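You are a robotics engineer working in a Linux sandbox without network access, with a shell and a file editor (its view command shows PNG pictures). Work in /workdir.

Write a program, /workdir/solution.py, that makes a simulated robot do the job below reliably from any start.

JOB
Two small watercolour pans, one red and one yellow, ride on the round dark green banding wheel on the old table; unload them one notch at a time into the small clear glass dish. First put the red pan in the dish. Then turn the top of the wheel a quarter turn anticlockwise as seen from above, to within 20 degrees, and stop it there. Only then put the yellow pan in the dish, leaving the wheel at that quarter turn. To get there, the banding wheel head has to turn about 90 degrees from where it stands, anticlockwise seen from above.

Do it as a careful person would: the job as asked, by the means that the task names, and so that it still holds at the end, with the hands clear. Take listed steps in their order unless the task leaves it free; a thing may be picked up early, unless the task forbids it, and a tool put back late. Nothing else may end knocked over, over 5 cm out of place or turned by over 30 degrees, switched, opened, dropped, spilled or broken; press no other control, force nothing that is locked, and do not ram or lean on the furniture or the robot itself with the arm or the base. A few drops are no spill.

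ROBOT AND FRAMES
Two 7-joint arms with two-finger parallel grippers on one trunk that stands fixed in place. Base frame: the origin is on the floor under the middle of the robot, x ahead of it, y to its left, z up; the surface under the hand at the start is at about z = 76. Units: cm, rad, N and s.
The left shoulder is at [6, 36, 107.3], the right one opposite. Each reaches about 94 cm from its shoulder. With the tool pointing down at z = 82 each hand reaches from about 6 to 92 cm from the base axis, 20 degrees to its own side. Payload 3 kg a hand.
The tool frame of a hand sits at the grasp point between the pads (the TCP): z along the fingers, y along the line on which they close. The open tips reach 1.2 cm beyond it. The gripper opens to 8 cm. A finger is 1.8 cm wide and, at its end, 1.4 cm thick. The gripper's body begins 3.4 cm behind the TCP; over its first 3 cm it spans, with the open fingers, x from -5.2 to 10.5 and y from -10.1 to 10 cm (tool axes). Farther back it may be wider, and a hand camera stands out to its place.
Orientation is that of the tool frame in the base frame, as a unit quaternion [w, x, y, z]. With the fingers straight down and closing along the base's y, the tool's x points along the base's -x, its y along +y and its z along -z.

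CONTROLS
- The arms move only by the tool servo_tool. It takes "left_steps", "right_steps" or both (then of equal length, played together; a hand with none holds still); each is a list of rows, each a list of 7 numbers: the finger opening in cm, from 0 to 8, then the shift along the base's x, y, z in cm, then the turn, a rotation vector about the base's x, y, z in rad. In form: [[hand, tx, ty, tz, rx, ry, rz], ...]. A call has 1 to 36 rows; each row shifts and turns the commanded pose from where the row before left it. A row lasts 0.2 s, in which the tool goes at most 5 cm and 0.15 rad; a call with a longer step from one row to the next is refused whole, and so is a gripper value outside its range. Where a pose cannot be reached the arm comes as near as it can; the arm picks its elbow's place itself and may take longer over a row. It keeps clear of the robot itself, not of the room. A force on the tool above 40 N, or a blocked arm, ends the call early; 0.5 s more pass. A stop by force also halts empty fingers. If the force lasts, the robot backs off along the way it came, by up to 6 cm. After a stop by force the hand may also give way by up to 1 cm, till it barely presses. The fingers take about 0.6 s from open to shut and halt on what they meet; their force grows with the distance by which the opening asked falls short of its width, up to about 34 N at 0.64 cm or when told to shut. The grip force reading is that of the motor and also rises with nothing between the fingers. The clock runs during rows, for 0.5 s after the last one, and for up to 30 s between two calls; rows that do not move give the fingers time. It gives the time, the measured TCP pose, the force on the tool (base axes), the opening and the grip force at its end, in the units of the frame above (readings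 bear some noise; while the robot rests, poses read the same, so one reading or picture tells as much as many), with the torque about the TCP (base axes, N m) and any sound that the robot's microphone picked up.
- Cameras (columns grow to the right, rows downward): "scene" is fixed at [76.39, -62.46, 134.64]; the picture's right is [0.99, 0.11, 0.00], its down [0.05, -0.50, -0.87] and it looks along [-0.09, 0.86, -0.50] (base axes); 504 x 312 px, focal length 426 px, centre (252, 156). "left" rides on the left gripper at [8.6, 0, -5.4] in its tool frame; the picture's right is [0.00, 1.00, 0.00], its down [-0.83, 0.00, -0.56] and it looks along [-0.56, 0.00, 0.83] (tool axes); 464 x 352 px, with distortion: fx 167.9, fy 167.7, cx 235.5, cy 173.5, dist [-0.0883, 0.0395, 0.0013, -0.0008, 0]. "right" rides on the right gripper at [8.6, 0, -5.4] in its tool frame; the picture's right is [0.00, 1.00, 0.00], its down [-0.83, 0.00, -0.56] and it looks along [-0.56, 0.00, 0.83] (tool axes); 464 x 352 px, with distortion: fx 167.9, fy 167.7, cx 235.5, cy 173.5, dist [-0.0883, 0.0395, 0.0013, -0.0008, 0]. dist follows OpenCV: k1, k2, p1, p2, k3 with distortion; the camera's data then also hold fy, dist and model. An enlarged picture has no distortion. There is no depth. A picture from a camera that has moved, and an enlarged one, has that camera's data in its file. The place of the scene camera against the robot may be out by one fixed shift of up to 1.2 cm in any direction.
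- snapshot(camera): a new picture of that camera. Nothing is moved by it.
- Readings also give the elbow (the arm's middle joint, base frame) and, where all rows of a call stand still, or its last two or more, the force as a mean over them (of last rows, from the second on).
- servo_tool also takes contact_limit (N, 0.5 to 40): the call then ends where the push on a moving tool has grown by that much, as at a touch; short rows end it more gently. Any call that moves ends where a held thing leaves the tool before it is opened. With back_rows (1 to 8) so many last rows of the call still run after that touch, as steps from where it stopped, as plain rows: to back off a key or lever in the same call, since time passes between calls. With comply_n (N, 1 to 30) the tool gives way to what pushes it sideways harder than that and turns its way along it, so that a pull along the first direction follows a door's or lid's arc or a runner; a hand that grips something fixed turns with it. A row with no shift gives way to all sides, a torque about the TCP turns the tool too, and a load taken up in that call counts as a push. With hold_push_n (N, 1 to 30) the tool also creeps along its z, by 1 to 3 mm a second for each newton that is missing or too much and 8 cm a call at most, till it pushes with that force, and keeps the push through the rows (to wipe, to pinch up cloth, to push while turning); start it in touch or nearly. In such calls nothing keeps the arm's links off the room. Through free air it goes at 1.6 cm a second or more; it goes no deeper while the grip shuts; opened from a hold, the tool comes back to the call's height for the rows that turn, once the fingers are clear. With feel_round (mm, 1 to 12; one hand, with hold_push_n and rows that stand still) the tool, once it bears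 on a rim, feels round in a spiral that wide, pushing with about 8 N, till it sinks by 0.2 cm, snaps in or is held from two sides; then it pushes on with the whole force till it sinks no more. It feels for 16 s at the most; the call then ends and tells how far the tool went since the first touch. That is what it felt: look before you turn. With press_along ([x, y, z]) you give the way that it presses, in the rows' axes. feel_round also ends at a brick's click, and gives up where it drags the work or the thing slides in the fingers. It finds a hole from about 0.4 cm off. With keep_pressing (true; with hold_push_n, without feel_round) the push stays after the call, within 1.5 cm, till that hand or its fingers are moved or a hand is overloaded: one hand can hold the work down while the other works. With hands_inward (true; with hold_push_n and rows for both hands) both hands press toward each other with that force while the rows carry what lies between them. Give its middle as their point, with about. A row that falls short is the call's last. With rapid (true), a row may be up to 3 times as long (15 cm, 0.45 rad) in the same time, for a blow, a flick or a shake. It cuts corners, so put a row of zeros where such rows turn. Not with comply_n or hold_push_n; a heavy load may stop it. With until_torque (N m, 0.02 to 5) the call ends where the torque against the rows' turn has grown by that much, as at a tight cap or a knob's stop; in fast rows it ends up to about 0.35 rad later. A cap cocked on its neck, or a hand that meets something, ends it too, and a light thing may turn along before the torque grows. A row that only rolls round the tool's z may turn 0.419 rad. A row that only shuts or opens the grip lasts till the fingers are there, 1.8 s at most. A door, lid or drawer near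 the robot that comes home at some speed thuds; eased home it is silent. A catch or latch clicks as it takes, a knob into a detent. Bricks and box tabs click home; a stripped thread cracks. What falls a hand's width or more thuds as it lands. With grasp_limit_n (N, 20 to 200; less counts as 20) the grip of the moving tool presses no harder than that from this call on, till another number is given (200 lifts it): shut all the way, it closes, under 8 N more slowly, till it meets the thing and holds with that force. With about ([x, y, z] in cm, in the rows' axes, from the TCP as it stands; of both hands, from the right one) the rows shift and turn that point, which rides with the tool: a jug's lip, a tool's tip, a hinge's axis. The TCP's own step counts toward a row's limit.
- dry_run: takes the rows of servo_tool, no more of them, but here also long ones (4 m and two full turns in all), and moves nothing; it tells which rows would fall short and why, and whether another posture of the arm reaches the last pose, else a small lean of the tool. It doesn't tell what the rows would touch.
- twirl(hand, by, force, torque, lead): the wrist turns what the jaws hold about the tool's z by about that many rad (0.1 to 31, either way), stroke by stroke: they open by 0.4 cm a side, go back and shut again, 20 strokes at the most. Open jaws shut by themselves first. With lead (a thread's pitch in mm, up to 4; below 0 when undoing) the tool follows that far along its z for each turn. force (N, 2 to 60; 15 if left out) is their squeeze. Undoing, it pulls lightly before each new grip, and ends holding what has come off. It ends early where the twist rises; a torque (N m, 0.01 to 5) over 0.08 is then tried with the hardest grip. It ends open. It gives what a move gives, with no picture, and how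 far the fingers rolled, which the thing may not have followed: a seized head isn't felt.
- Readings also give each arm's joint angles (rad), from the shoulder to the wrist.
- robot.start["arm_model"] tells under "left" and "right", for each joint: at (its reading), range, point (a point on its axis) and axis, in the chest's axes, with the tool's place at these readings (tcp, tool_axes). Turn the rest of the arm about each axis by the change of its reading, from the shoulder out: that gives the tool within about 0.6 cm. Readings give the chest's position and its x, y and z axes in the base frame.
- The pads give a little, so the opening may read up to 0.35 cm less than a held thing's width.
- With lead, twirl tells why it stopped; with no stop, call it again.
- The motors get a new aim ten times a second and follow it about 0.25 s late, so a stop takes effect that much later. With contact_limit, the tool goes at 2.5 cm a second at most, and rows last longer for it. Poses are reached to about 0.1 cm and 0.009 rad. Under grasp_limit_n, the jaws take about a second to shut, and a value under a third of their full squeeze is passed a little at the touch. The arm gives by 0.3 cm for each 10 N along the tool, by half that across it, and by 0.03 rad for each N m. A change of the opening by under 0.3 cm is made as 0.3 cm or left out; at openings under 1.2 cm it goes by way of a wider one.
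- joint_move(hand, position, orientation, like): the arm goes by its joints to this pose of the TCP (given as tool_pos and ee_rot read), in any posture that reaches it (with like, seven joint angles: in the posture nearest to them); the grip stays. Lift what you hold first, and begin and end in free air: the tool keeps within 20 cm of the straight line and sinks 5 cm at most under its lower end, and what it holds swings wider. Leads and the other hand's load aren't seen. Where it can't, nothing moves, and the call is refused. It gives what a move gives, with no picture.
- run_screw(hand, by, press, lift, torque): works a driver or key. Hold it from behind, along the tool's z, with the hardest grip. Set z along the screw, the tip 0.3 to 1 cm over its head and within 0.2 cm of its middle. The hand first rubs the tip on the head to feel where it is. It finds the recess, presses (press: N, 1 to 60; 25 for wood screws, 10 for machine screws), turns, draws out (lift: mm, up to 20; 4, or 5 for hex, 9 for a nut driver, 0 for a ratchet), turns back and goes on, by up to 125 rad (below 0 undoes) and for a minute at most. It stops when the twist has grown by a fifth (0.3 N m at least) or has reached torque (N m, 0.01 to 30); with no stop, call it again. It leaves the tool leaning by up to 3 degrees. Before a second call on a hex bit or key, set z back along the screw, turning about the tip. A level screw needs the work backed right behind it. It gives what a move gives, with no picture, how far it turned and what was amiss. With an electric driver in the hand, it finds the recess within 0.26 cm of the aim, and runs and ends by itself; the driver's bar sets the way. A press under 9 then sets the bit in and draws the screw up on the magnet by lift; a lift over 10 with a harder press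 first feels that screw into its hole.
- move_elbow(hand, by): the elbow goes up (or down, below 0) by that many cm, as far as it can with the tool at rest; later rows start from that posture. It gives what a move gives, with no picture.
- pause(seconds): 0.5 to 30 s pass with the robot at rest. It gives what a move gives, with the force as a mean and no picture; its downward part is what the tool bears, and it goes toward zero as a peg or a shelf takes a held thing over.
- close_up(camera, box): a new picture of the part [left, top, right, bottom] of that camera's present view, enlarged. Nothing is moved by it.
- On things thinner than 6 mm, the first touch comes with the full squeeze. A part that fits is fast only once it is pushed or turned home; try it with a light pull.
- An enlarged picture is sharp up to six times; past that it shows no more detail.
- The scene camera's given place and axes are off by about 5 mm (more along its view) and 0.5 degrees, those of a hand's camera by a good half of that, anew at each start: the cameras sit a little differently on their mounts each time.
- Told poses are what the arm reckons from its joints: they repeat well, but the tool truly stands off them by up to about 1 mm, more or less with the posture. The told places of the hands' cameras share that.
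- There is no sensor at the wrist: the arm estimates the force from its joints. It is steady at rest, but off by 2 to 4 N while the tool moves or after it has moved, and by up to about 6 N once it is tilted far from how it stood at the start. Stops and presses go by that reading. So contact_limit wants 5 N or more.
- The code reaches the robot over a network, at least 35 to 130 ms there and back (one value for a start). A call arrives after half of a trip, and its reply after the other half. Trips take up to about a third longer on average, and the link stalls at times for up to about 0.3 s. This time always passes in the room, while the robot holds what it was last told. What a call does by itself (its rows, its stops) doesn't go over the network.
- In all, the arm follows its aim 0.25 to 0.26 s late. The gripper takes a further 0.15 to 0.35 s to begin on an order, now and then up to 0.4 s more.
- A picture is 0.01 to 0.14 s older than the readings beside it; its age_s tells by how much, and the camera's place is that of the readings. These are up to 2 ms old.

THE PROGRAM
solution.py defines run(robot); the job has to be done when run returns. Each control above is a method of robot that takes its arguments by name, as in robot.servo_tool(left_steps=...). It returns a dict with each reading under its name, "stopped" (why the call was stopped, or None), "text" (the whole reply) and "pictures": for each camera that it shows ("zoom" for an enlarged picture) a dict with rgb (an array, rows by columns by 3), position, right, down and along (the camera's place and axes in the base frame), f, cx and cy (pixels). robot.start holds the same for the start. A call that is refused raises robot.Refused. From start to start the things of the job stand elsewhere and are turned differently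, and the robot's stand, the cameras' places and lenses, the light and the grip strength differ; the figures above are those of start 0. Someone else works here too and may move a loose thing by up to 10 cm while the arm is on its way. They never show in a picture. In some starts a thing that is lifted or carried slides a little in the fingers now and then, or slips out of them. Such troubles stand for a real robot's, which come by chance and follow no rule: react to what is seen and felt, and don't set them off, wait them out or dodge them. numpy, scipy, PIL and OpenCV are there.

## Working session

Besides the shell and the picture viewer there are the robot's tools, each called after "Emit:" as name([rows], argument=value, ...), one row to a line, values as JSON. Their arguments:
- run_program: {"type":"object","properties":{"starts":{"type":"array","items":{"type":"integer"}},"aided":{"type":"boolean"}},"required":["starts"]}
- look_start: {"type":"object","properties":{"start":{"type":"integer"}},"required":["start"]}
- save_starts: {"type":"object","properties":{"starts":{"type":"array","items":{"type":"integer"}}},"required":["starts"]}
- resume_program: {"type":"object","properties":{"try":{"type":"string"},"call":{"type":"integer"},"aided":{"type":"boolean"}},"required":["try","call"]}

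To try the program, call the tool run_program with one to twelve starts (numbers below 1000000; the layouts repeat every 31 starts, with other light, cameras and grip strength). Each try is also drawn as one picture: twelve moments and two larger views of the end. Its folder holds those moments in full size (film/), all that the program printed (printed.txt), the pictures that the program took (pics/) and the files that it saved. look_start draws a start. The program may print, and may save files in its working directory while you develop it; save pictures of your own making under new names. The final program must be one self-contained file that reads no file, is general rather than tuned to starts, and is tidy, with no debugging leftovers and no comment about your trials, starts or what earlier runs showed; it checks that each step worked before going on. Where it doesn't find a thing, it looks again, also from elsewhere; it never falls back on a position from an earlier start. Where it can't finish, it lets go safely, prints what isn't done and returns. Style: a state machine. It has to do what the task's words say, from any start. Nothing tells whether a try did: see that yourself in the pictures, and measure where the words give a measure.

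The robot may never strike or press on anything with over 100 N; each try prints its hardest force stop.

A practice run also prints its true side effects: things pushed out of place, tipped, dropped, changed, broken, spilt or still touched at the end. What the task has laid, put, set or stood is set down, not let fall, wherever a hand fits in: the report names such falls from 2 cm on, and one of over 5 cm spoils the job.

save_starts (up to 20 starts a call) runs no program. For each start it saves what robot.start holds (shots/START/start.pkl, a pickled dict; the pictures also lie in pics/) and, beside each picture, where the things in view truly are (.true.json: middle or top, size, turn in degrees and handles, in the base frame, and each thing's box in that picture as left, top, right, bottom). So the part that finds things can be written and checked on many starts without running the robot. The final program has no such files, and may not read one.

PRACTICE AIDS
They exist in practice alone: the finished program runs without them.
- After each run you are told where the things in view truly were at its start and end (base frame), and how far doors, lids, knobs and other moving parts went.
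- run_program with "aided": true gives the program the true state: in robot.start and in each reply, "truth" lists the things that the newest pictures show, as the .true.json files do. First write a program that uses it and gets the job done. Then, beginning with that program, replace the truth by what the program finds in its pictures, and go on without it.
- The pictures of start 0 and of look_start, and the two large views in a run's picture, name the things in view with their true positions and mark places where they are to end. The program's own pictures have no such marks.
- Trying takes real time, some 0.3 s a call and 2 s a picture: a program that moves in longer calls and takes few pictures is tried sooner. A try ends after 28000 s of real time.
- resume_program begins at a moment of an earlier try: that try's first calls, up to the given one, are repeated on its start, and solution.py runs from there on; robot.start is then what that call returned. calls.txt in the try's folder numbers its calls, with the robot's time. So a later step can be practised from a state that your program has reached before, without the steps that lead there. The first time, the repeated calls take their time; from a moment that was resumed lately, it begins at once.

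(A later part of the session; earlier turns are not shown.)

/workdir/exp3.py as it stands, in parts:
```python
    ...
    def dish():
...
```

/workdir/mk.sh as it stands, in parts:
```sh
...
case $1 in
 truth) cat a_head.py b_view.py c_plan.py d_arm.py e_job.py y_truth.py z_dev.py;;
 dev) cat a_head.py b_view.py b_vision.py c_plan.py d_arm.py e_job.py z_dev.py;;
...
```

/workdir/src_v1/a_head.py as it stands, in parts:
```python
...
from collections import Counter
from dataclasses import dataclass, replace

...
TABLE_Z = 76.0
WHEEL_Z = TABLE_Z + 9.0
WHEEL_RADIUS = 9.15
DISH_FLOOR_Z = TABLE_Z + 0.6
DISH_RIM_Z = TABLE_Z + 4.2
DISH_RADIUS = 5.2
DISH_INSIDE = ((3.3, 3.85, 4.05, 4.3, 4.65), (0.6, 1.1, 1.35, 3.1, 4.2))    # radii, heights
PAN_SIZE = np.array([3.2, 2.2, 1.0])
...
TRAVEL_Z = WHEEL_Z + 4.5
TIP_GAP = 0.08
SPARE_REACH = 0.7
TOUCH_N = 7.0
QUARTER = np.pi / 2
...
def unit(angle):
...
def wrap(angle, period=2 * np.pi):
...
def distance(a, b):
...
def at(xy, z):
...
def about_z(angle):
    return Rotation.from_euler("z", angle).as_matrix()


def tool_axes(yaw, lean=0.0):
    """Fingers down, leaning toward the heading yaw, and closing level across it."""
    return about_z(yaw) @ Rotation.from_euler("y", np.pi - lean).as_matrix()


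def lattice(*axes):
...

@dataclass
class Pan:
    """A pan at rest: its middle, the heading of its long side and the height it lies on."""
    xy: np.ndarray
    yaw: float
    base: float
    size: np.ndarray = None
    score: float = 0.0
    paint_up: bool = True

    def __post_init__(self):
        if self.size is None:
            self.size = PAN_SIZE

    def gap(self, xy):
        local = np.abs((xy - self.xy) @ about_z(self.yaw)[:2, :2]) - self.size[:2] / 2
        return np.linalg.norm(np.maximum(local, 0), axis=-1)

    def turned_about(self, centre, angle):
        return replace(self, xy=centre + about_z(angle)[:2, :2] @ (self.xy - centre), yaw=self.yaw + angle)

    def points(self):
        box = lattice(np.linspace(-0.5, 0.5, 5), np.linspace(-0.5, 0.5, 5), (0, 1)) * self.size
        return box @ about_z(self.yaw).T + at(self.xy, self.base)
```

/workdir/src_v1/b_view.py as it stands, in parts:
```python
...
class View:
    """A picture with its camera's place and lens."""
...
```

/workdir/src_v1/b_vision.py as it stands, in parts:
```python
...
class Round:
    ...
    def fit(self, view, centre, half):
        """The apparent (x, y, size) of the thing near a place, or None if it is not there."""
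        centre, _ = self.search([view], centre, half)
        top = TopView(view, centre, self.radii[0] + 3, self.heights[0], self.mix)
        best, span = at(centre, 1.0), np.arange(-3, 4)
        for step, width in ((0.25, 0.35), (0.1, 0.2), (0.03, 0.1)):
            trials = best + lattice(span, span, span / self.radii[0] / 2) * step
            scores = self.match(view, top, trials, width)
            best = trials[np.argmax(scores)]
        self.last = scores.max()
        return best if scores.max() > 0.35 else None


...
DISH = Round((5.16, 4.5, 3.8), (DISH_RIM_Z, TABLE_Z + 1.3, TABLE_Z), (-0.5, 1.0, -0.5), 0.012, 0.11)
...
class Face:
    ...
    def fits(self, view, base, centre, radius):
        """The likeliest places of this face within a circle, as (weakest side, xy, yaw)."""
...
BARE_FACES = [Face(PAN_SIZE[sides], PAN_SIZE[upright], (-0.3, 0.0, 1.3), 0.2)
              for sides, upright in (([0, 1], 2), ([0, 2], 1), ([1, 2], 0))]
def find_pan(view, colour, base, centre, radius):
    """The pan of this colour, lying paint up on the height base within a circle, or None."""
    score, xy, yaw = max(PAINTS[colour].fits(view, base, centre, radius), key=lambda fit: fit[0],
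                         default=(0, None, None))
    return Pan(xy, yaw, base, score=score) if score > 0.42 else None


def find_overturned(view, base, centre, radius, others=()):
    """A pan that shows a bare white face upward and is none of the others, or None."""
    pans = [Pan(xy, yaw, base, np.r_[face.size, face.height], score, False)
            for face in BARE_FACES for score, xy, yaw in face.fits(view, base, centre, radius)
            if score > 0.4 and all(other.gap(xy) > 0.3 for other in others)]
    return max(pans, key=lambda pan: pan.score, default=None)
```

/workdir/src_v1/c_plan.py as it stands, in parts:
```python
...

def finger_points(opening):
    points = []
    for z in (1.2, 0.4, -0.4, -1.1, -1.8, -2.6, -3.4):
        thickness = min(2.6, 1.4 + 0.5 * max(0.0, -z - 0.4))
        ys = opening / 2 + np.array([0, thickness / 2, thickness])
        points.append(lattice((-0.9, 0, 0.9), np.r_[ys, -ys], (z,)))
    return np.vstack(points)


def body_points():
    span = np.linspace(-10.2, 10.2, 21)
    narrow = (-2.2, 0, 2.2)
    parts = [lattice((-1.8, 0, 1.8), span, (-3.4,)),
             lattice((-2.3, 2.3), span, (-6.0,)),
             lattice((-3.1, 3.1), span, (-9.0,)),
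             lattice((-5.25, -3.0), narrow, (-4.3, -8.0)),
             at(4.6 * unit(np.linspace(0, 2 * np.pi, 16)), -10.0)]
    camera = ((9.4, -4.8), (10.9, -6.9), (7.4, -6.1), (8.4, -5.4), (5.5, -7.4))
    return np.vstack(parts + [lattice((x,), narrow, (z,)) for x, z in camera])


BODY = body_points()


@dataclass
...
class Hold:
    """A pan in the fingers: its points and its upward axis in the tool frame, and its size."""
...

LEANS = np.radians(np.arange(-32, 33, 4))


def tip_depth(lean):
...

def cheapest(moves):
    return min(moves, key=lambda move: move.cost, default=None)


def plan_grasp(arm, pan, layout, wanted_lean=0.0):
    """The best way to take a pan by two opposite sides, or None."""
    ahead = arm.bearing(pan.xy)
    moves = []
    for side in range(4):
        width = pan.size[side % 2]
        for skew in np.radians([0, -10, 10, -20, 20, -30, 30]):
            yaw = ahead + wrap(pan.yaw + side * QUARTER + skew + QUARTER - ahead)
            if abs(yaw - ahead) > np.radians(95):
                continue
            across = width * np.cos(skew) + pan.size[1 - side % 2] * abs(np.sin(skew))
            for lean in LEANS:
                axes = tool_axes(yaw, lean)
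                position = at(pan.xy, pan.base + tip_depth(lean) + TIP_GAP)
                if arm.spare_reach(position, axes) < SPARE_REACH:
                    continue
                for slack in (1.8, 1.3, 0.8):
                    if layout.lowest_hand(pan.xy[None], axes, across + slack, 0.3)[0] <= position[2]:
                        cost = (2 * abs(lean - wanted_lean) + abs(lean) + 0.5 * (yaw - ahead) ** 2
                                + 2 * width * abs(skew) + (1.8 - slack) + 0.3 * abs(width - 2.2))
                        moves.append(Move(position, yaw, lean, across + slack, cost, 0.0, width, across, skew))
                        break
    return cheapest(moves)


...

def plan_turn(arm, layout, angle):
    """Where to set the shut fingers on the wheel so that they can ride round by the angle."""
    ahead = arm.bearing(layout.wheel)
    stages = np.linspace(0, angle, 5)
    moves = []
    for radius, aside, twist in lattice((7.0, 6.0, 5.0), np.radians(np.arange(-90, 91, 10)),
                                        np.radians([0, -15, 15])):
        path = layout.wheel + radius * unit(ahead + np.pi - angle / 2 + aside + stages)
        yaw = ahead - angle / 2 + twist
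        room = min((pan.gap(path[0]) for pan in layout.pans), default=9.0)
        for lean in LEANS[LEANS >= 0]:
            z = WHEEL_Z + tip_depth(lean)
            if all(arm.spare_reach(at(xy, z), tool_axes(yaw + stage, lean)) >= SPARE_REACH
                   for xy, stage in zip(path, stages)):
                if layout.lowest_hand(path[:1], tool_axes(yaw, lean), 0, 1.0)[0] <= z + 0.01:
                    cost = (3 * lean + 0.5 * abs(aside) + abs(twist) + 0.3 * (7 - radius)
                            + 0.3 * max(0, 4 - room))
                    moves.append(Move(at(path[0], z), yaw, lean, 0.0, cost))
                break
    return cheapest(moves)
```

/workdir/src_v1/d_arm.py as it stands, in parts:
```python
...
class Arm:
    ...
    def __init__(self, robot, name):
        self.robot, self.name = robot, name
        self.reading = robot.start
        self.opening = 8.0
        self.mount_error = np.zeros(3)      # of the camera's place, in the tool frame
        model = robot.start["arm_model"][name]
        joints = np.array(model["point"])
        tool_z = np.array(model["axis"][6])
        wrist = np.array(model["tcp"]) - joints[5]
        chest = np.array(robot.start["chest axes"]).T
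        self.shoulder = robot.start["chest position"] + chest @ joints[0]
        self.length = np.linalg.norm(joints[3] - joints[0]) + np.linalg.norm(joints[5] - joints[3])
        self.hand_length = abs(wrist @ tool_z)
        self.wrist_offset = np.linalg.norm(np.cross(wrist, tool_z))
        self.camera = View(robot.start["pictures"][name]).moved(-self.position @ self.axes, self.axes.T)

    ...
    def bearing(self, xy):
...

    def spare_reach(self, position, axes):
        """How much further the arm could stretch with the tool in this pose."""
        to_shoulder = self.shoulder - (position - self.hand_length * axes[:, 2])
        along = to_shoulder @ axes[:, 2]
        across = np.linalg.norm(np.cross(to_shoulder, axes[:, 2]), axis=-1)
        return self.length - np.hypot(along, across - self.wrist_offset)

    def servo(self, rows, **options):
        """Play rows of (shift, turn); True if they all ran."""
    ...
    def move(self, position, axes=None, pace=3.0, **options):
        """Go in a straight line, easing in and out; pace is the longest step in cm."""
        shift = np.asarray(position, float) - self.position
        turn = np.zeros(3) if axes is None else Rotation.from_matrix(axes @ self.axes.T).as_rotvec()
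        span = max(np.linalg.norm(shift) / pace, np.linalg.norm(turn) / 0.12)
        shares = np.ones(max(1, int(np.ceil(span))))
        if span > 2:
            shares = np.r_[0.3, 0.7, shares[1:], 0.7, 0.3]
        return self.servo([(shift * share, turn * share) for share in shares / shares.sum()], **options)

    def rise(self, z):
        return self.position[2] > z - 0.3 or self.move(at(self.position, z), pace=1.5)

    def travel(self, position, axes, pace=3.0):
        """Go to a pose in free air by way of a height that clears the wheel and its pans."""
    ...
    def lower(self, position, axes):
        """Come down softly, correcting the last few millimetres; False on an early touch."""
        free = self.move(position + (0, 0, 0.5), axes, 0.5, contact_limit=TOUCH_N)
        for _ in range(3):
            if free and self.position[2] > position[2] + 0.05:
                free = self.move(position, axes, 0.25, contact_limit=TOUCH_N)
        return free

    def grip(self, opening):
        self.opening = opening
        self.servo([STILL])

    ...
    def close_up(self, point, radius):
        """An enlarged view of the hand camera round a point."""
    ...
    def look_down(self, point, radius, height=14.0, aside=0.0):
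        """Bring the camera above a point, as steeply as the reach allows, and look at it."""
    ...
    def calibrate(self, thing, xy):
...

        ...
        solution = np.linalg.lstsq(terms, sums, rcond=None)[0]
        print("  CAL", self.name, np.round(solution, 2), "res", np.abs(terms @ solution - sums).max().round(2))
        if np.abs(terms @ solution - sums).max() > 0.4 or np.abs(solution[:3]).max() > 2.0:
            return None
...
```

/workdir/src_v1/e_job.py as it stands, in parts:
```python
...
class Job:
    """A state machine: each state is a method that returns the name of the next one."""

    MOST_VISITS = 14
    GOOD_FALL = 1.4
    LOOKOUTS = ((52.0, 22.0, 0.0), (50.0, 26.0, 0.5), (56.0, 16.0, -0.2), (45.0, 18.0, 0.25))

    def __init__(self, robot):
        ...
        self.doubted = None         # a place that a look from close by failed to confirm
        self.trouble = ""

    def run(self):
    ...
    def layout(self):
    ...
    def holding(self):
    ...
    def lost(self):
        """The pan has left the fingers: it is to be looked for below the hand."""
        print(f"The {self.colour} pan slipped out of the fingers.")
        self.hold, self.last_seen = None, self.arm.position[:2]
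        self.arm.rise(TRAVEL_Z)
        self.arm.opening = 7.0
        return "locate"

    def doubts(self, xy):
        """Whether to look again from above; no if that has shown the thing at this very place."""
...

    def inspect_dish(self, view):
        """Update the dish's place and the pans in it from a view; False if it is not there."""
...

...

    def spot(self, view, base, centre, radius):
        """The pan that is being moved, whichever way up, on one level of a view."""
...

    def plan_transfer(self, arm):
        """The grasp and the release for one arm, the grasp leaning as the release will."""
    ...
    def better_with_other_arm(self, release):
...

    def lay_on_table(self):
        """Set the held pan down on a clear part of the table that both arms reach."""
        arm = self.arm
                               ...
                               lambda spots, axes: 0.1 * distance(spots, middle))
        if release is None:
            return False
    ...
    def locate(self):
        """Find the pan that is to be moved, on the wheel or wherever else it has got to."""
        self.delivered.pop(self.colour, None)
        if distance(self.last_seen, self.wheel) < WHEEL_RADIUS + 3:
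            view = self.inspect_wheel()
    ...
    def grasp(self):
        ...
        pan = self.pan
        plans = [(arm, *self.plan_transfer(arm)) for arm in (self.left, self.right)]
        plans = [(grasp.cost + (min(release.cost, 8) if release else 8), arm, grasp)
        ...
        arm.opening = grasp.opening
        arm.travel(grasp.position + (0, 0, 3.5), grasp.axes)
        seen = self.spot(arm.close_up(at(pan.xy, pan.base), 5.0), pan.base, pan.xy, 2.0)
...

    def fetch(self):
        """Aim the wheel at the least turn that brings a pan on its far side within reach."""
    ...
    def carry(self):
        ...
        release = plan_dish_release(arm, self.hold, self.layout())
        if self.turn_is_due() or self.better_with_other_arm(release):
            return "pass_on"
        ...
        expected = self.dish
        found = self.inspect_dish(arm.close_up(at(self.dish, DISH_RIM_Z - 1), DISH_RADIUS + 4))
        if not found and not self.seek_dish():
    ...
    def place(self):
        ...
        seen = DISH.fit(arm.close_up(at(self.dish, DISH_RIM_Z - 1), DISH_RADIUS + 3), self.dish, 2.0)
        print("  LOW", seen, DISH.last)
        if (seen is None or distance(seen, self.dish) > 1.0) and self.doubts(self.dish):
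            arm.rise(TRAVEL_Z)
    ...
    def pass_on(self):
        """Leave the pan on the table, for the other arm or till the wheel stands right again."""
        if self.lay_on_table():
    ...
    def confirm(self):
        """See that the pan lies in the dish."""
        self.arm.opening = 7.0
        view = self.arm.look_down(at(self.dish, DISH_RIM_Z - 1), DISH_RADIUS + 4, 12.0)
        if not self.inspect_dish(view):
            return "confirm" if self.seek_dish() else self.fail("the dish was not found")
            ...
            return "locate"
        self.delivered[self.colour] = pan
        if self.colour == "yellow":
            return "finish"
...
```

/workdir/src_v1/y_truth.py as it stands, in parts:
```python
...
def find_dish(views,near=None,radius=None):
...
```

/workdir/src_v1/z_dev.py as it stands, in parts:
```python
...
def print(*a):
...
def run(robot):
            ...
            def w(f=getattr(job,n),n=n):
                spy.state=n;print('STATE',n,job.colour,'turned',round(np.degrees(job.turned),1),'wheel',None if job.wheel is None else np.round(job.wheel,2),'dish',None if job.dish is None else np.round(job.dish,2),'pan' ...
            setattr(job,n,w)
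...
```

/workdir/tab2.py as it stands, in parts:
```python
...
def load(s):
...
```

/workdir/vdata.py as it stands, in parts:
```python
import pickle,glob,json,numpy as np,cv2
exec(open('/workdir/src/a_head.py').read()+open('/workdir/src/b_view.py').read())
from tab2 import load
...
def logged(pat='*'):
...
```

```bash
cd /workdir && python3 - <<'E'
import re
def sub(f,a,b):
    s=open(f).read();assert s.count(a)==1,(f,a,s.count(a));open(f,'w').write(s.replace(a,b))
H='src/a_head.py'
sub(H,'WHEEL_RADIUS = 9.15\n','WHEEL_RADIUS = 9.15\nFOOT_RADIUS = 7.7\n')
sub(H,'''    return Rotation.from_euler("z", angle).as_matrix()
''','''    c, s = np.cos(angle), np.sin(angle)
    return np.array([[c, -s, 0], [s, c, 0], [0, 0, 1]])
''')
sub(H,'''    return about_z(yaw) @ Rotation.from_euler("y", np.pi - lean).as_matrix()
''','''    c, s = np.cos(lean), np.sin(lean)
    return about_z(yaw) @ np.array([[-c, 0, s], [0, 1, 0], [-s, 0, -c]])
''')
sub(H,'''    size: np.ndarray = None
    score: float = 0.0
    paint_up: bool = True

    def __post_init__(self):
        if self.size is None:
            self.size = PAN_SIZE
''','''    size: np.ndarray = field(default_factory=PAN_SIZE.copy)
''')
sub(H,'import dataclass, replace','import dataclass, field, replace')

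P='src/c_plan.py'
s=open(P).read()
a=s.index('def plan_grasp');b=s.index('def plan_turn')
new='''def plan_grasp(arm, pan, layout, wanted_lean=0.0, wanted_lead=0.0):
    """The best way to take a pan by two opposite sides, or None.

    The hand comes and leaves along its fingers. The lead is how far the pan's middle stands
    ahead of them, and the slack how much wider than the pan they are opened.
    """
    side, skew, lean, lead, slack = lattice(
        range(4), np.radians([0, -10, 10, -20, 20, -30, 30, -45, 45]), LEANS,
        (0, -LEAD, LEAD, -1.1, 1.1), (1.8, 1.3, 0.8)).T
    width, length = np.where(side % 2, pan.size[1::-1, None], pan.size[:2, None])
    across = width * np.cos(skew) + length * np.abs(np.sin(skew))
    yaw = pan.yaw + (side + 1) * QUARTER + skew
    twist = arm.twist(pan.xy, yaw)
    cost = (2 * np.abs(lean - wanted_lean) + np.abs(lean) + 0.5 * twist ** 2 + 2 * width * np.abs(skew)
            + np.abs(lead - wanted_lead) + (1.8 - slack) + 0.3 * length)
    usable = (np.abs(twist - arm.middle_twist) < arm.twist_span) & (np.abs(lead) < length / 2 - 0.3)
    under_head = replace(layout, wheel_radius=FOOT_RADIUS)
    for i in np.flatnonzero(usable)[np.argsort(cost[usable])]:
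        position = at(pan.xy - lead[i] * unit(yaw[i]), pan.base + tip_depth(lean[i]) + TIP_GAP)
        grasp = Grasp(position, yaw[i], lean[i], across[i] + slack[i], cost[i], width[i], across[i], skew[i])
        axes, fingers = grasp.axes, finger_points(grasp.opening)
        if (arm.spare_reach(position, axes) >= SPARE_REACH
                and under_head.clears(position, axes, fingers, 0.3)
                and layout.clears(position, axes, BODY, 0.9, 0.35)
                and layout.clears(grasp.hover, axes, np.r_[fingers, (pan.points() - position) @ axes], 0.3)):
            return grasp
    return None


def hold_of(pan, grasp, width):
    """The hold that a grasp gives; a pan taken askew comes square as far as the width tells."""
    squared = width < (grasp.width + grasp.across) / 2
    held = replace(pan, yaw=pan.yaw + grasp.skew * squared)
    return Hold((held.points() - grasp.position) @ grasp.axes, grasp.axes[2], width, pan.size[2])


def plan_release(arm, hold, layout, spots, floor, spot_cost):
    """The pose that brings the held pan lowest and most nearly level over one of the spots."""
    lean, twist = lattice(LEANS, np.radians(np.arange(-80, 81, 10))).T
    yaw = arm.bearing(spots.mean(0)) + twist
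    tilt = np.arccos(np.clip([tool_axes(0, angle)[2] @ hold.up for angle in lean], -1, 1))
    pose_cost = tilt + 0.5 * np.abs(lean) + 0.3 * twist ** 2
    opening = hold.width + 0.5
    best = None
    for i in np.argsort(pose_cost):
        if best is not None and pose_cost[i] + 0.2 > best.cost:
            break
        axes = tool_axes(yaw[i], lean[i])
        offsets = hold.points @ axes.T
        tcp = spots - offsets.mean(0)[:2]
        near = arm.spare_reach(at(tcp, floor - offsets[:, 2].min()), axes) >= SPARE_REACH
        if tilt[i] > np.radians(33) or not near.any():
            continue
        tcp = tcp[near]
        z = np.maximum(layout.lowest_hand(tcp, axes, opening, 0.15),
                       layout.lowest(tcp, axes, hold.points, 0.2))
        fall = z + offsets[:, 2].mean() - floor - hold.height / 2
        flaw = fall + 2 * np.maximum(0, fall - 0.7)
        for pan in layout.pans:
            room = pan.gap(tcp[:, None] + offsets[:, :2]).min(1)
            flaw += np.interp(room, (0.1, 0.2, 0.7), (1.5, 0.7, 0.0))
        cost = pose_cost[i] + flaw + spot_cost(spots[near], yaw[i])
        k = np.argmin(cost)
        if best is None or cost[k] < best.cost:
            best = Release(at(tcp[k], z[k]), yaw[i], lean[i], opening, cost[k], flaw[k])
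    return best


def plan_dish_release(arm, hold, layout):
    """A place on the dish's floor; in an empty dish, one that leaves room for the next pan."""
    offsets = lattice(*[np.arange(-2.25, 2.26, 0.25)] * 2)
    spots = layout.dish + offsets[distance(offsets, (0, 0)) <= 2.3]
    empty = all(distance(pan.xy, layout.dish) > DISH_RADIUS for pan in layout.pans)

    def spot_cost(spots, yaw):
        if empty:
            return 2.0 * np.abs(1.75 - (spots - layout.dish) @ unit(yaw))
        return 0.1 * distance(spots, layout.dish)

    return plan_release(arm, hold, layout, spots, DISH_FLOOR_Z, spot_cost)


'''
s=s[:a]+new+s[b:]
a=s.index('@dataclass\nclass Layout');b=s.index('@dataclass\nclass Hold')
s=s[:a]+'''@dataclass
class Layout:
    """What stands on the table, as a map of heights that a hand must stay above."""
    wheel: np.ndarray
    dish: np.ndarray = None
    pans: tuple = ()
    wheel_radius: float = WHEEL_RADIUS

    def height(self, xy, margin):
        top = np.where(distance(xy, self.wheel) < self.wheel_radius + margin, WHEEL_Z, TABLE_Z)
        if self.dish is not None:
            r = distance(xy, self.dish)
            wall = TABLE_Z + np.interp(r + margin, *DISH_INSIDE)
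            top = np.where(r < DISH_RADIUS + margin, np.maximum(top, wall), top)
        for pan in self.pans:
            top = np.where(pan.gap(xy) <= margin, np.maximum(top, pan.base + pan.size[2]), top)
        return top

    def lowest(self, spots, axes, points, margin, above=0.0):
        """How low the TCP may come at each spot before these tool points get too near."""
        offsets = points @ axes.T
        tops = self.height(spots[:, None] + offsets[:, :2], margin)
        return (tops + above - offsets[:, 2]).max(1)

    def lowest_hand(self, spots, axes, opening, margin):
        return np.maximum(self.lowest(spots, axes, BODY, 0.9, 0.35),
                          self.lowest(spots, axes, finger_points(opening), margin))

    def clears(self, position, axes, points, margin, above=0.0):
        return self.lowest(position[None, :2], axes, points, margin, above)[0] <= position[2]


@dataclass
class Move:
    """A planned pose of the hand, with the opening that the fingers have there."""
    position: np.ndarray
    yaw: float
    lean: float
    opening: float
    cost: float

    @property
    def axes(self):
        return tool_axes(self.yaw, self.lean)


@dataclass
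class Grasp(Move):
    width: float        # of the pan, between the two sides that are taken
    across: float       # the same along the line on which the fingers close
    skew: float         # the angle between the two

    @property
    def hover(self):
        return self.position - 4.0 * self.axes[:, 2]


@dataclass
class Release(Move):
    flaw: float         # grows with how far the pan has still to drop, and how close another lies


'''+s[b:]
s=s.replace('LEANS = np.radians(np.arange(-32, 33, 4))\n','LEANS = np.radians(np.arange(-32, 33, 4))\nLEAD = 0.6\n')
s=s.replace('''def cheapest(moves):
    return min(moves, key=lambda move: move.cost, default=None)


''','')
s=s.replace('    return cheapest(moves)\n','    return min(moves, key=lambda move: move.cost, default=None)\n')
a=s.index('def finger_points');b=s.index('def body_points')
s=s[:a]+'''def finger_points(opening):
    x, side, depth, z = FINGER_GRID
    thickness = np.clip(1.2 - 0.5 * z, 1.4, 2.6)
    return np.c_[x, side * (opening / 2 + depth * thickness), z]


'''+s[b:]
s=s.replace('BODY = body_points()\n','BODY = body_points()\nFINGER_GRID = lattice((-0.9, 0, 0.9), (-1, 1), (0, 0.5, 1), (1.2, 0.4, -0.4, -1.1, -1.8, -2.6, -3.4)).T\n')
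open(P,'w').write(s)

A='src/d_arm.py'
sub(A,'''        self.camera = View(''','''        wrist_range = np.array(model["range"][6]) * np.sign(tool_z[2])
        self.middle_twist, self.twist_span = wrist_range.mean(), np.ptp(wrist_range) / 2 - 0.4
        self.camera = View(''')
sub(A,'''    def spare_reach(self''','''    def twist(self, xy, yaw):
        """The hand's heading against the arm's, counted the way that the wrist turns to it."""
        return self.middle_twist + wrap(yaw - self.bearing(xy) - self.middle_twist)

    def heading(self, position, axes):
        return self.bearing(position) + self.twist(position, np.arctan2(-axes[0, 1], axes[1, 1]))

    def stands_at(self, position, axes):
        turn = Rotation.from_matrix(axes @ self.axes.T).magnitude()
        return np.linalg.norm(position - self.position) < 0.6 and turn < 0.08

    def spare_reach(self''')
s=open(A).read()
a=s.index('        shift = np.asarray(position, float) - self.position');b=s.index('    def rise')
s=s[:a]+'''        axes = self.axes if axes is None else axes
        shift = np.asarray(position, float) - self.position
        swing = self.heading(position, axes) - self.heading(self.position, self.axes)
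        tilt = Rotation.from_matrix(about_z(-swing) @ axes @ self.axes.T).as_rotvec()
        span = max(np.linalg.norm(shift) / pace, np.hypot(swing, np.linalg.norm(tilt)) / 0.12)
        shares = np.ones(max(1, int(np.ceil(span))))
        if span > 2:
            shares = np.r_[0.3, 0.7, shares[1:], 0.7, 0.3]
        done = np.r_[0, np.cumsum(shares / shares.sum())][:, None]
        turned = Rotation.from_rotvec(done * (0, 0, swing)) * Rotation.from_rotvec(done * tilt)
        return self.servo(zip(np.diff(done * shift, axis=0), (turned[1:] * turned[:-1].inv()).as_rotvec()),
                          **options)

'''+s[b:]
a=s.index('        free = self.move(position + (0, 0, 0.5)');b=s.index('    def grip')
s=s[:a]+'''        way = position - self.position
        free = self.move(position - 0.5 * way / np.linalg.norm(way), axes, 0.5, contact_limit=TOUCH_N)
        for _ in range(3):
            gap = self.position[2] - position[2]
            if not free or gap < 0.05:
                break
            free = (self.move(position, axes, 0.25, contact_limit=TOUCH_N)
                    and self.position[2] - position[2] < 0.7 * gap)

'''+s[b:]
s=s.replace('"""Come down softly, correcting the last few millimetres; False on an early touch."""','"""Come down softly, correcting the last few millimetres, till there or in touch."""')
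open(A,'w').write(s)
E
cat > t_bare.py <<'E'
from vdata import *
import sys
exec(open('/workdir/src/b_vision.py').read())
for n,p,T in logged('012_start2[015]'):
    if p['state'] not in('confirm','locate'): continue
    P=[t for t in T.get('pans',[]) if t['centre'][2]<80]
    if not P: continue
    v=View(p);print(n,p['state'],[(t['centre'],t['tilt']) for t in P])
    for base,c,r in((76.6,T['dish'],4.2),(77.2,T['dish'],4.2)):
        print('   ',base,[(i,round(float(s),2),np.round(xy,1).tolist()) for i,F in enumerate(BARE_FACES) for s,xy,yaw in F.fits(v,base,c,r) if s>0.15])
E
python3 t_bare.py
```

```text
012_start20:11 locate [([68.1, 5.3, 76.5], 0)]
    76.6 []
    77.2 []
012_start20:12 locate [([68.1, 5.3, 76.5], 0)]
    76.6 []
    77.2 []
012_start20:16 confirm [([72.3, -13.9, 77.1], 0)]
    76.6 [(0, 0.15, [70.0, -12.5]), (2, 0.16, [71.4, -16.1])]
    77.2 [(0, 0.16, [69.6, -12.7]), (1, 0.16, [67.9, -13.1])]
012_start20:17 confirm [([72.3, -13.9, 77.1], 0)]
    76.6 []
    77.2 []
012_start20:21 locate [([72.3, -13.9, 77.1], 0), ([74.2, -7.4, 76.5], 180)]
    76.6 [(1, 0.25, [71.2, -11.9]), (2, 0.27, [70.7, -11.3]), (2, 0.2, [67.0, -14.5])]
    77.2 [(0, 0.17, [71.4, -11.5]), (1, 0.15, [71.7, -16.1]), (1, 0.19, [70.9, -11.5]), (1, 0.16, [67.4, -14.9]), (2, 0.25, [70.4, -11.0]), (2, 0.21, [66.8, -14.1])]
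012_start20:25 confirm [([72.2, -13.8, 77.1], 0), ([68.8, -14.4, 77.6], 161)]
    76.6 [(1, 0.24, [68.4, -14.5]), (1, 0.16, [71.9, -13.1]), (2, 0.29, [68.3, -14.5])]
    77.2 [(0, 0.36, [68.4, -14.4]), (2, 0.3, [68.0, -14.7])]
012_start20:26 locate [([72.2, -13.8, 77.1], 0), ([68.8, -14.4, 77.6], 161)]
    76.6 [(0, 0.39, [68.9, -14.2]), (1, 0.24, [68.6, -14.5]), (1, 0.15, [71.7, -13.1]), (2, 0.27, [68.1, -14.6])]
    77.2 [(0, 0.23, [68.1, -14.5]), (1, 0.22, [67.9, -14.8]), (2, 0.21, [67.8, -14.7])]
012_start20:27 locate [([72.2, -13.8, 77.1], 0), ([68.8, -14.4, 77.6], 161)]
    76.6 [(1, 0.24, [68.7, -14.9]), (2, 0.22, [68.6, -15.1])]
    77.2 [(0, 0.32, [68.6, -14.6]), (0, 0.16, [73.1, -16.1]), (1, 0.24, [68.4, -15.2]), (2, 0.23, [68.4, -15.5])]
012_start20:28 locate [([72.2, -13.8, 77.1], 0), ([68.8, -14.4, 77.6], 161)]
    76.6 [(0, 0.43, [68.7, -14.3]), (1, 0.18, [68.5, -13.8]), (2, 0.17, [68.1, -13.7]), (2, 0.23, [70.2, -12.4])]
    77.2 [(0, 0.47, [68.4, -14.2]), (1, 0.15, [67.7, -13.9]), (2, 0.17, [67.8, -13.6]), (2, 0.21, [69.7, -12.4])]
012_start21:11 locate [([70.1, 4.5, 76.5], 180)]
    76.6 []
    77.2 []
012_start21:15 confirm [([70.4, -9.2, 77.1], 180)]
    76.6 [(0, 0.73, [70.5, -9.2]), (1, 0.18, [69.8, -9.4])]
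    77.2 [(0, 0.71, [70.1, -9.3]), (1, 0.24, [69.4, -9.7])]
012_start21:16 confirm [([70.4, -9.2, 77.1], 180)]
    76.6 []
    77.2 []
012_start21:20 locate [([70.4, -9.2, 77.1], 180), ([74.3, 2.4, 76.5], 0)]
    76.6 [(0, 0.58, [70.5, -9.3]), (1, 0.16, [67.0, -10.4]), (2, 0.2, [66.6, -10.1])]
    77.2 [(0, 0.57, [70.2, -8.9]), (0, 0.15, [67.1, -10.7]), (1, 0.16, [69.6, -8.0]), (2, 0.21, [66.4, -9.6])]
012_start25:11 locate [([72.8, 1.0, 76.5], 0)]
    76.6 [(1, 0.17, [63.6, -10.2])]
    77.2 [(1, 0.15, [63.4, -9.6])]
012_start25:15 confirm [([67.5, -7.7, 77.1], 0)]
    76.6 [(1, 0.18, [65.6, -7.1]), (1, 0.19, [67.1, -7.6]), (2, 0.16, [65.2, -7.6])]
    77.2 [(0, 0.17, [64.8, -6.2]), (1, 0.16, [65.2, -7.2])]
012_start25:16 confirm [([67.5, -7.7, 77.1], 0)]
    76.6 []
    77.2 []
012_start25:20 locate [([67.5, -7.7, 77.1], 0), ([78.2, 4.0, 77.1], 90)]
    76.6 [(1, 0.15, [63.4, -9.8]), (1, 0.17, [67.7, -10.5]), (1, 0.17, [67.0, -6.4]), (2, 0.17, [63.3, -9.8])]
    77.2 [(1, 0.15, [63.2, -9.4]), (1, 0.16, [67.4, -10.1]), (2, 0.18, [63.1, -9.4]), (2, 0.16, [67.7, -9.9])]
```

```bash
cd /workdir && cat > ed.py <<'E'
def sub(f,a,b):
    f='/workdir/src/'+f;s=open(f).read();assert s.count(a)==1,(f,a,s.count(a));open(f,'w').write(s.replace(a,b))
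def between(f,a,b,new):
    f='/workdir/src/'+f;s=open(f).read();assert s.count(a)==1,(a,s.count(a));i=s.index(a);j=s.index(b,i) if b else len(s);open(f,'w').write(s[:i]+new+s[j:])
E
python3 - <<'E'
from ed import *
J='e_job.py'
sub(J,'    GOOD_FALL = 1.4\n','    FAIR_FLAW = 1.8\n')
sub(J,'''        self.trouble = ""
''','''        self.retakes = 0            # tries left to lift and set down a pan that fell into the dish
        self.trouble = ""
''')
sub(J,'''        self.hold, self.last_seen = None, self.arm.position[:2]
        self.arm.rise(TRAVEL_Z)
        self.arm.opening = 7.0
''','''        self.hold, self.last_seen, self.retakes = None, self.arm.position[:2], 2
        self.arm.rise(TRAVEL_Z)
        self.arm.opening = 7.0
''')
between(J,'    def inspect_dish','    def spot(','''    def find_dish(self, view, half):
        """Update the dish's place, and that of the pans in it, from a view; False if it is not there."""
        seen = DISH.fit(view, self.dish, half)
        if seen is None:
            return False
        shift, self.dish = seen[:2] - self.dish, seen[:2]
        for colour, pan in self.delivered.items():
            self.delivered[colour] = (find_pan(view, colour, DISH_FLOOR_Z, self.dish, DISH_RADIUS - 1)
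                                      or replace(pan, xy=pan.xy + shift))
        return True

    def seek_dish(self):
        """Look over the table for a dish that is no longer where it was."""
        return any(self.find_dish(self.arm.look_down(at(self.dish, DISH_RIM_Z), 18.0, 17.0, aside), 13.0)
                   for aside in (0.0, 0.5, -0.5))

''')
between(J,'    def plan_transfer','    def lay_on_table','''    def plan_transfer(self, arm, pan):
        """The grasp and the release for one arm, the grasp leaning as the release will."""
        layout = self.layout()
        lead = -LEAD if self.delivered else LEAD
        grasp = release = None
        for _ in range(2):
            grasp = plan_grasp(arm, pan, layout, release.lean if release else 0.0, lead)
            if grasp is None:
                return None, None
            release = plan_dish_release(arm, hold_of(pan, grasp, grasp.width), layout)
            if release is None or abs(release.lean - grasp.lean) < 0.1:
                break
        return grasp, release

    def table_spots(self):
        """Clear places on the table that both arms reach, the handiest first."""
        spots = self.wheel + lattice(np.arange(-22, -9, 1.0), np.arange(-20, 1, 1.0))
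        spots = spots[(distance(spots, self.wheel) > WHEEL_RADIUS + 9)
                      & (distance(spots, self.dish) > DISH_RADIUS + 7)]
        return spots[np.argsort(distance(spots, (self.wheel[0] - 18, 0.0)))]

    def better_taken_afresh(self, release):
        """Whether a new grasp from the table, by either arm, would set the pan down clearly better."""
        flaw = np.inf if release is None else release.flaw
        if flaw <= self.FAIR_FLAW or (release is not None and self.visits["pass_on", self.colour]):
            return False
        rivals = (self.plan_transfer(arm, Pan(xy, self.arm.bearing(xy), TABLE_Z))[1]
                  for xy in self.table_spots()[:1] for arm in (self.right, self.left))
        return any(rival is not None and rival.flaw < flaw - 0.8 for rival in rivals)

    def withdraw(self, grasp):
        """Go back along the fingers, all the way even if the pan leaves them, and then up."""
        if not self.arm.move(grasp.hover, pace=0.7):
            self.arm.move(grasp.hover, pace=0.7, contact_limit=TOUCH_N)
        self.arm.rise(TRAVEL_Z)

    def let_go(self):
        self.arm.grip(self.arm.width + 0.6)
        self.hold, self.last_seen, self.retakes = None, self.arm.position[:2], 0
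        self.arm.move(self.arm.position + (0, 0, 3.0), pace=0.75)
        self.arm.rise(TRAVEL_Z)

''')
between(J,'        """Set the held pan down on a clear part','        if release is None:','''        """Set the held pan down on the table; False if it could not be."""
        arm, spots = self.arm, self.table_spots()
        release = plan_release(arm, self.hold, self.layout(), spots, TABLE_Z,
                               lambda near, yaw: 0.1 * distance(near, spots[0])) if len(spots) else None
''')
sub(J,'''        self.delivered.pop(self.colour, None)
        if distance(self.last_seen''','''        if distance(self.last_seen''')
sub(J,'self.plan_transfer(arm)) for arm','self.plan_transfer(arm, pan)) for arm')
between(J,'        arm.travel(grasp.position + (0, 0, 3.5)','    def fetch','''        arm.travel(grasp.hover, grasp.axes)
        if not arm.stands_at(grasp.hover, grasp.axes):
            arm.trust_less()
            return "locate"
        seen = self.spot(arm.close_up(at(pan.xy, pan.base), 5.0), pan.base, pan.xy, 2.0)
        if (seen is None or distance(seen.xy, pan.xy) > 0.7) and self.doubts(pan.xy):
            return "locate"
        arm.lower(grasp.position, grasp.axes)
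        if arm.position[2] < grasp.position[2] + 0.25:
            arm.grip(0.0)
        if not grasp.width - 0.5 < arm.width < grasp.across + 0.4:
            arm.grip(grasp.opening)
            self.withdraw(grasp)
            return "locate"
        self.hold = hold_of(pan, grasp, arm.width + 0.1)
        self.riders.pop(self.colour, None)
        self.marker = self.riders.get("yellow")
        self.withdraw(grasp)
        return "carry" if self.holding() else self.lost()

''')
sub(J,'self.better_with_other_arm(release)','self.better_taken_afresh(release)')
sub(J,'found = self.inspect_dish(arm.close_up(at(self.dish, DISH_RIM_Z - 1), DISH_RADIUS + 4))','found = self.find_dish(arm.close_up(at(self.dish, DISH_RIM_Z - 1), DISH_RADIUS + 4), 3.0)')
sub(J,'        print("  LOW", seen, DISH.last)\n','')
sub(J,'if not self.inspect_dish(view):','if not self.find_dish(view, 3.0):')
sub(J,'''        self.delivered[self.colour] = pan
        if self.colour == "yellow":''','''        if self.retakes and any(plan_grasp(arm, pan, self.layout()) for arm in (self.left, self.right)):
            self.pan, self.retakes = pan, self.retakes - 1
            return "grasp"
        self.delivered[self.colour], self.retakes = pan, 0
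        if self.colour == "yellow":''')
sub(J,'"""See that the pan lies in the dish."""','"""See that the pan lies in the dish; one that fell there is lifted and set down properly."""')
sub(J,'"""Leave the pan on the table, for the other arm or till the wheel stands right again."""','"""Leave the pan on the table, for a better grasp or till the wheel stands right again."""')
sub('d_arm.py','''    def spare_reach(self''','''    def trust_less(self):
        """Plan with less of the reach and of the wrist's range from now on."""
        self.length -= 0.4
        self.twist_span *= 0.85

    def spare_reach(self''')
sub('d_arm.py','''        print("  CAL", self.name, np.round(solution, 2), "res", np.abs(terms @ solution - sums).max().round(2))\n''','')
V='b_vision.py'
sub(V,'        self.last = scores.max()\n','')
sub(V,'Pan(xy, yaw, base, score=score)','Pan(xy, yaw, base)')
between(V,'    pans = [Pan(xy, yaw, base, np.r_',None,'''    fits = [(score, Pan(xy, yaw, base, np.r_[face.size, face.height]))
            for face in BARE_FACES for score, xy, yaw in face.fits(view, base, centre, radius)
            if score > 0.4 and all(other.gap(xy) > 0.3 for other in others)]
    return max(fits, key=lambda fit: fit[0], default=(0, None))[1]
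''')
sub('z_dev.py',',job.pan.base,round(job.pan.score,2))',',job.pan.base,job.pan.size.tolist())')
E
cat > test_plan.py <<'E'
import pickle,time,sys
exec(''.join(open(f'src/{f}.py').read() for f in('a_head','b_view','b_vision','c_plan','d_arm','e_job')))
from tab2 import load
class Rb: pass
def setup(s):
    rb=Rb();rb.start=pickle.load(open(f'shots/{s}/start.pkl','rb'));th=load(s)
    J=Job(rb)
    J.wheel=np.array([t for t in th if t['name']=='banding wheel head'][0]['centre'][:2])
    J.dish=np.array([t for t in th if 'dish' in t['name']][0]['centre'][:2])
    ps=sorted([t for t in th if 'pan' in t['name']],key=lambda t:t['centre'][0])
    return J,*[Pan(np.array(t['centre'][:2]),np.radians(t['yaw']+90),85) for t in ps]
if __name__=='__main__':
  for s in map(int,sys.argv[1:]) if sys.argv[1:] else range(31):
    J,red,yel=setup(s);w,di=J.wheel,J.dish
    y2=yel.turned_about(w,QUARTER)
    t0=time.time();o=f'{s:2d}'
    for J.colour,J.pan,J.riders in(('red',red,{'yellow':yel}),('yellow',y2,{})):
      for leg in range(2):
        plans={a:J.plan_transfer(a,J.pan) for a in(J.left,J.right)}
        able=[a for a in plans if plans[a][0] is not None]
        if not able: o+=' NO GRASP';break
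        J.arm=a=min(able,key=lambda arm: plans[arm][0].cost + (min(plans[arm][1].cost,8) if plans[arm][1] else 8))
        g,r=plans[a];h=hold_of(J.pan,g,g.width)
        o+=f' | {a.name[0]} g {np.degrees(g.lean):3.0f}/{np.degrees(a.twist(J.pan.xy,g.yaw)):3.0f} w{g.width} ld{(J.pan.xy-g.position[:2])@unit(g.yaw):4.1f}'
        if J.better_taken_afresh(r):
            J.visits['pass_on',J.colour]+=1
            o+=f' RELAY({r.flaw if r else 9:.1f})';xy=J.table_spots()[0];J.pan=Pan(xy,a.bearing(xy)+J.pan.yaw-g.yaw,76);continue
        p=Pan(r.position[:2]+(h.points@r.axes.T).mean(0)[:2],r.yaw+J.pan.yaw-g.yaw,76.6)
        o+=f' r {np.degrees(r.lean):3.0f}/{np.degrees(r.yaw-a.bearing(di)):3.0f} fall {r.position[2]+(h.points@r.axes.T).mean(0)[2]-77.1:.1f} off {distance(p.xy,di):.1f}'
        if 'red' in J.delivered: o+=f" gap {J.delivered['red'].gap(p.points()[:,:2]).min():.1f}"
        J.delivered[J.colour]=p;break
    print(o,f'{time.time()-t0:.0f}s',flush=True)
E
./mk.sh dev && time python3 test_plan.py
```

```text
 0 | r g  32/ 14 w2.2 ld 1.1 r  32/ 20 fall 0.4 off 1.8 | l g  32/ 11 w2.2 ld-0.6 RELAY(10.1) | r g  16/ 31 w3.2 ld-0.6 r  16/ 20 fall 0.7 off 1.6 gap 0.3 4s
 1 | l g  20/ -7 w3.2 ld 0.6 r  20/ 10 fall 0.2 off 1.5 | l g  20/ 36 w3.2 ld-0.6 r  20/ 10 fall 0.7 off 1.5 gap 0.7 3s
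 2 | l g  12/ -6 w2.2 ld 0.6 r  12/ -0 fall 0.4 off 1.8 | l g  20/ 24 w2.2 ld-0.6 r   8/ -0 fall 0.3 off 2.0 gap 0.5 3s
 3 | l g   0/ -3 w3.2 ld 0.6 r   0/-10 fall 0.6 off 1.8 | l g   0/-47 w3.2 ld-0.6 r   0/-10 fall 0.3 off 1.1 gap 0.6 7s
 4 | l g   0/-22 w3.2 ld 0.6 r   0/ -0 fall 0.7 off 1.8 | l g   0/  1 w2.2 ld-0.6 r   0/ -0 fall 0.3 off 1.6 gap 0.7 3s
 5 | l g   4/  9 w2.2 ld 0.6 r   4/  0 fall 0.5 off 1.8 | l g   8/ 23 w3.2 ld-0.6 r   4/  0 fall 0.4 off 1.6 gap 0.7 8s
 6 | l g  28/ 22 w2.2 ld 0.6 r  28/ -0 fall 0.3 off 1.6 | l g  32/-28 w3.2 ld 0.0 RELAY(2.2) | l g  24/  0 w3.2 ld-0.6 r  20/ -0 fall 0.7 off 1.6 gap 0.5 9s
 7 | l g   0/-11 w3.2 ld 0.6 r   0/ 30 fall 0.6 off 1.8 | l g   0/ -3 w3.2 ld-0.6 r   0/ 30 fall 0.4 off 1.3 gap 0.8 6s
 8 | l g   0/ 18 w2.2 ld 0.6 r   0/  0 fall 0.4 off 1.8 | l g  12/ 30 w3.2 ld-0.6 r   4/  0 fall 0.4 off 1.6 gap 0.7 6s
 9 | l g   0/  9 w3.2 ld 0.6 r   0/ 20 fall 0.6 off 1.8 | l g   0/-15 w3.2 ld-0.6 r   0/ 20 fall 0.4 off 1.3 gap 0.8 6s
10 | l g  12/ 32 w3.2 ld 0.6 r  12/  0 fall 0.3 off 1.6 | l g  12/ 13 w2.2 ld-0.6 r   8/  0 fall 0.4 off 1.8 gap 0.7 4s
11 | l g   0/-30 w3.2 ld 0.6 r   0/ 30 fall 0.6 off 1.8 | l g   0/-54 w3.2 ld-0.6 r   0/ 30 fall 0.4 off 1.2 gap 0.8 3s
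12 | l g   0/  2 w2.2 ld 0.6 r   0/-10 fall 0.4 off 1.8 | l g   8/ 28 w3.2 ld-0.6 r   4/-10 fall 0.5 off 1.8 gap 0.8 4s
13 | l g   0/ 56 w3.2 ld 0.6 r   0/-10 fall 0.6 off 1.8 | l g   0/-12 w2.2 ld-0.6 r   0/-10 fall 0.3 off 1.6 gap 0.7 6s
14 | l g   0/ 34 w3.2 ld 0.6 r   0/ 30 fall 0.7 off 1.8 | l g   0/ 22 w2.2 ld-0.6 r   0/ 30 fall 0.2 off 1.5 gap 0.5 6s
15 | l g   0/-44 w3.2 ld 0.6 r   0/-10 fall 0.6 off 1.8 | l g   0/ 32 w3.2 ld-0.6 r   0/-10 fall 0.3 off 1.1 gap 0.6 6s
16 | l g   8/ 12 w2.2 ld 0.6 r   8/ -0 fall 0.4 off 1.8 | l g  20/-40 w2.2 ld-0.6 r   8/ -0 fall 0.3 off 2.0 gap 0.5 5s
17 | l g   4/-12 w3.2 ld 0.6 r   4/-10 fall 0.6 off 1.8 | l g  16/-15 w3.2 ld-0.6 r  16/-10 fall 0.2 off 1.1 gap 0.6 2s
18 | l g   0/-42 w3.2 ld 0.6 r   0/-10 fall 0.6 off 1.8 | l g   4/ 31 w2.2 ld-0.6 r   0/-10 fall 0.2 off 1.6 gap 0.7 3s
19 | l g   0/-22 w2.2 ld 0.6 r   0/-10 fall 0.4 off 1.8 | l g   0/ 16 w3.2 ld-0.6 r   0/-10 fall 0.7 off 1.8 gap 0.8 4s
20 | l g  12/ 20 w2.2 ld 0.6 r  16/-10 fall 0.3 off 1.8 | l g  12/ 36 w2.2 ld-0.6 r  12/-10 fall 0.6 off 2.0 gap 0.5 3s
21 | l g   0/ 18 w2.2 ld 0.6 r   0/-10 fall 0.4 off 1.8 | l g   0/ 17 w2.2 ld-0.6 r   0/-10 fall 0.4 off 1.8 gap 0.3 3s
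22 | l g   0/ 26 w3.2 ld 0.6 r   0/-10 fall 0.7 off 1.8 | l g   4/-25 w3.2 ld-0.6 r   4/-10 fall 0.3 off 1.1 gap 0.6 4s
23 | l g   0/-28 w2.2 ld 0.6 r   4/-10 fall 0.3 off 1.8 | l g   0/ 27 w2.2 ld-0.6 r   0/-10 fall 0.4 off 1.8 gap 0.3 4s
24 | l g  12/  4 w3.2 ld 0.6 r  12/-10 fall 0.2 off 1.4 | l g   8/ -9 w3.2 ld-0.6 r   8/-10 fall 0.3 off 1.4 gap 0.6 4s
25 | l g   0/  1 w2.2 ld 0.6 r   0/-10 fall 0.4 off 1.8 | l g   0/ 48 w3.2 ld-0.6 r   0/-10 fall 0.6 off 1.8 gap 0.8 3s
26 | l g   0/-24 w3.2 ld 0.6 r   0/-10 fall 0.6 off 1.8 | l g   0/-31 w3.2 ld-0.6 r   0/-10 fall 0.3 off 1.1 gap 0.6 2s
27 | r g  12/  1 w3.2 ld 0.6 r  12/ -0 fall 0.5 off 1.7 | l g   0/ 26 w2.2 ld-0.6 r   0/ 50 fall 0.5 off 1.8 gap 0.7 5s
28 | l g   0/ -0 w3.2 ld 0.6 r   0/-10 fall 0.6 off 1.8 | l g   0/ 26 w2.2 ld-0.6 r   0/-10 fall 0.3 off 1.6 gap 0.7 3s
29 | l g   0/-11 w3.2 ld 0.6 r   0/ 30 fall 0.6 off 1.8 | l g   0/-28 w2.2 ld-0.6 r   0/ 30 fall 0.2 off 1.5 gap 0.5 3s
30 | l g   0/-35 w3.2 ld 0.6 r   4/ 30 fall 0.7 off 1.8 | l g   0/  6 w2.2 ld-0.6 r   0/ 30 fall 0.2 off 1.5 gap 0.5 4s
real	2m13.952s
user	1m52.894s
sys	0m21.094s
```

```bash
cd /workdir && cat > t_cover.py <<'E'
from test_plan import *
import cv2
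rng=np.random.default_rng(0);ims=[]
for s in map(int,sys.argv[1:]):
    J,red,yel=setup(s);L=Layout(J.wheel,J.dish);S=10;c=(J.wheel+J.dish)/2
    im=np.full((440,440,3),255,np.uint8);px=lambda p:tuple(int(v) for v in (220-(p[1]-c[1])*S,220-(p[0]-c[0])*S))
    for p,r in((J.wheel,9.15),(J.wheel,7.7),(J.dish,5.2),(J.dish,3.3)): cv2.circle(im,px(p),int(r*S),(0,0,0))
    n=ok=0;t0=time.time()
    while n<110:
        xy=J.dish+(J.wheel-J.dish)*rng.uniform(0,0.7)+rng.normal(0,4.5,2)
        p=Pan(xy,rng.uniform(0,np.pi),76.0)
        if distance(p.points(),J.wheel).min()<7.7 or distance(p.points(),J.dish).min()<4.3: continue
        g=plan_grasp(J.left,p,L) or plan_grasp(J.right,p,L);n+=1;ok+=g is not None
        cv2.circle(im,px(xy),4,(0,160,0) if g else (0,0,255),-1)
    m=k=0
    while m<25:
        p=Pan(J.dish+rng.uniform(-2.5,2.5,2),rng.uniform(0,np.pi),76.6)
        if distance(p.points(),J.dish).max()>3.5: continue
        g=plan_grasp(J.left,p,L) or plan_grasp(J.right,p,L);m+=1;k+=g is not None
        cv2.circle(im,px(p.xy),3,(0,160,0) if g else (0,0,255),-1)
    print(s,ok,n,k,m,round(time.time()-t0));ims.append(im)
cv2.imwrite('v/a.png',np.hstack(ims))
E
OMP_NUM_THREADS=1 python3 t_cover.py 21 25 27
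```

```text
21 102 110 1 25 49
25 110 110 2 25 35
27 40 110 3 25 90
```

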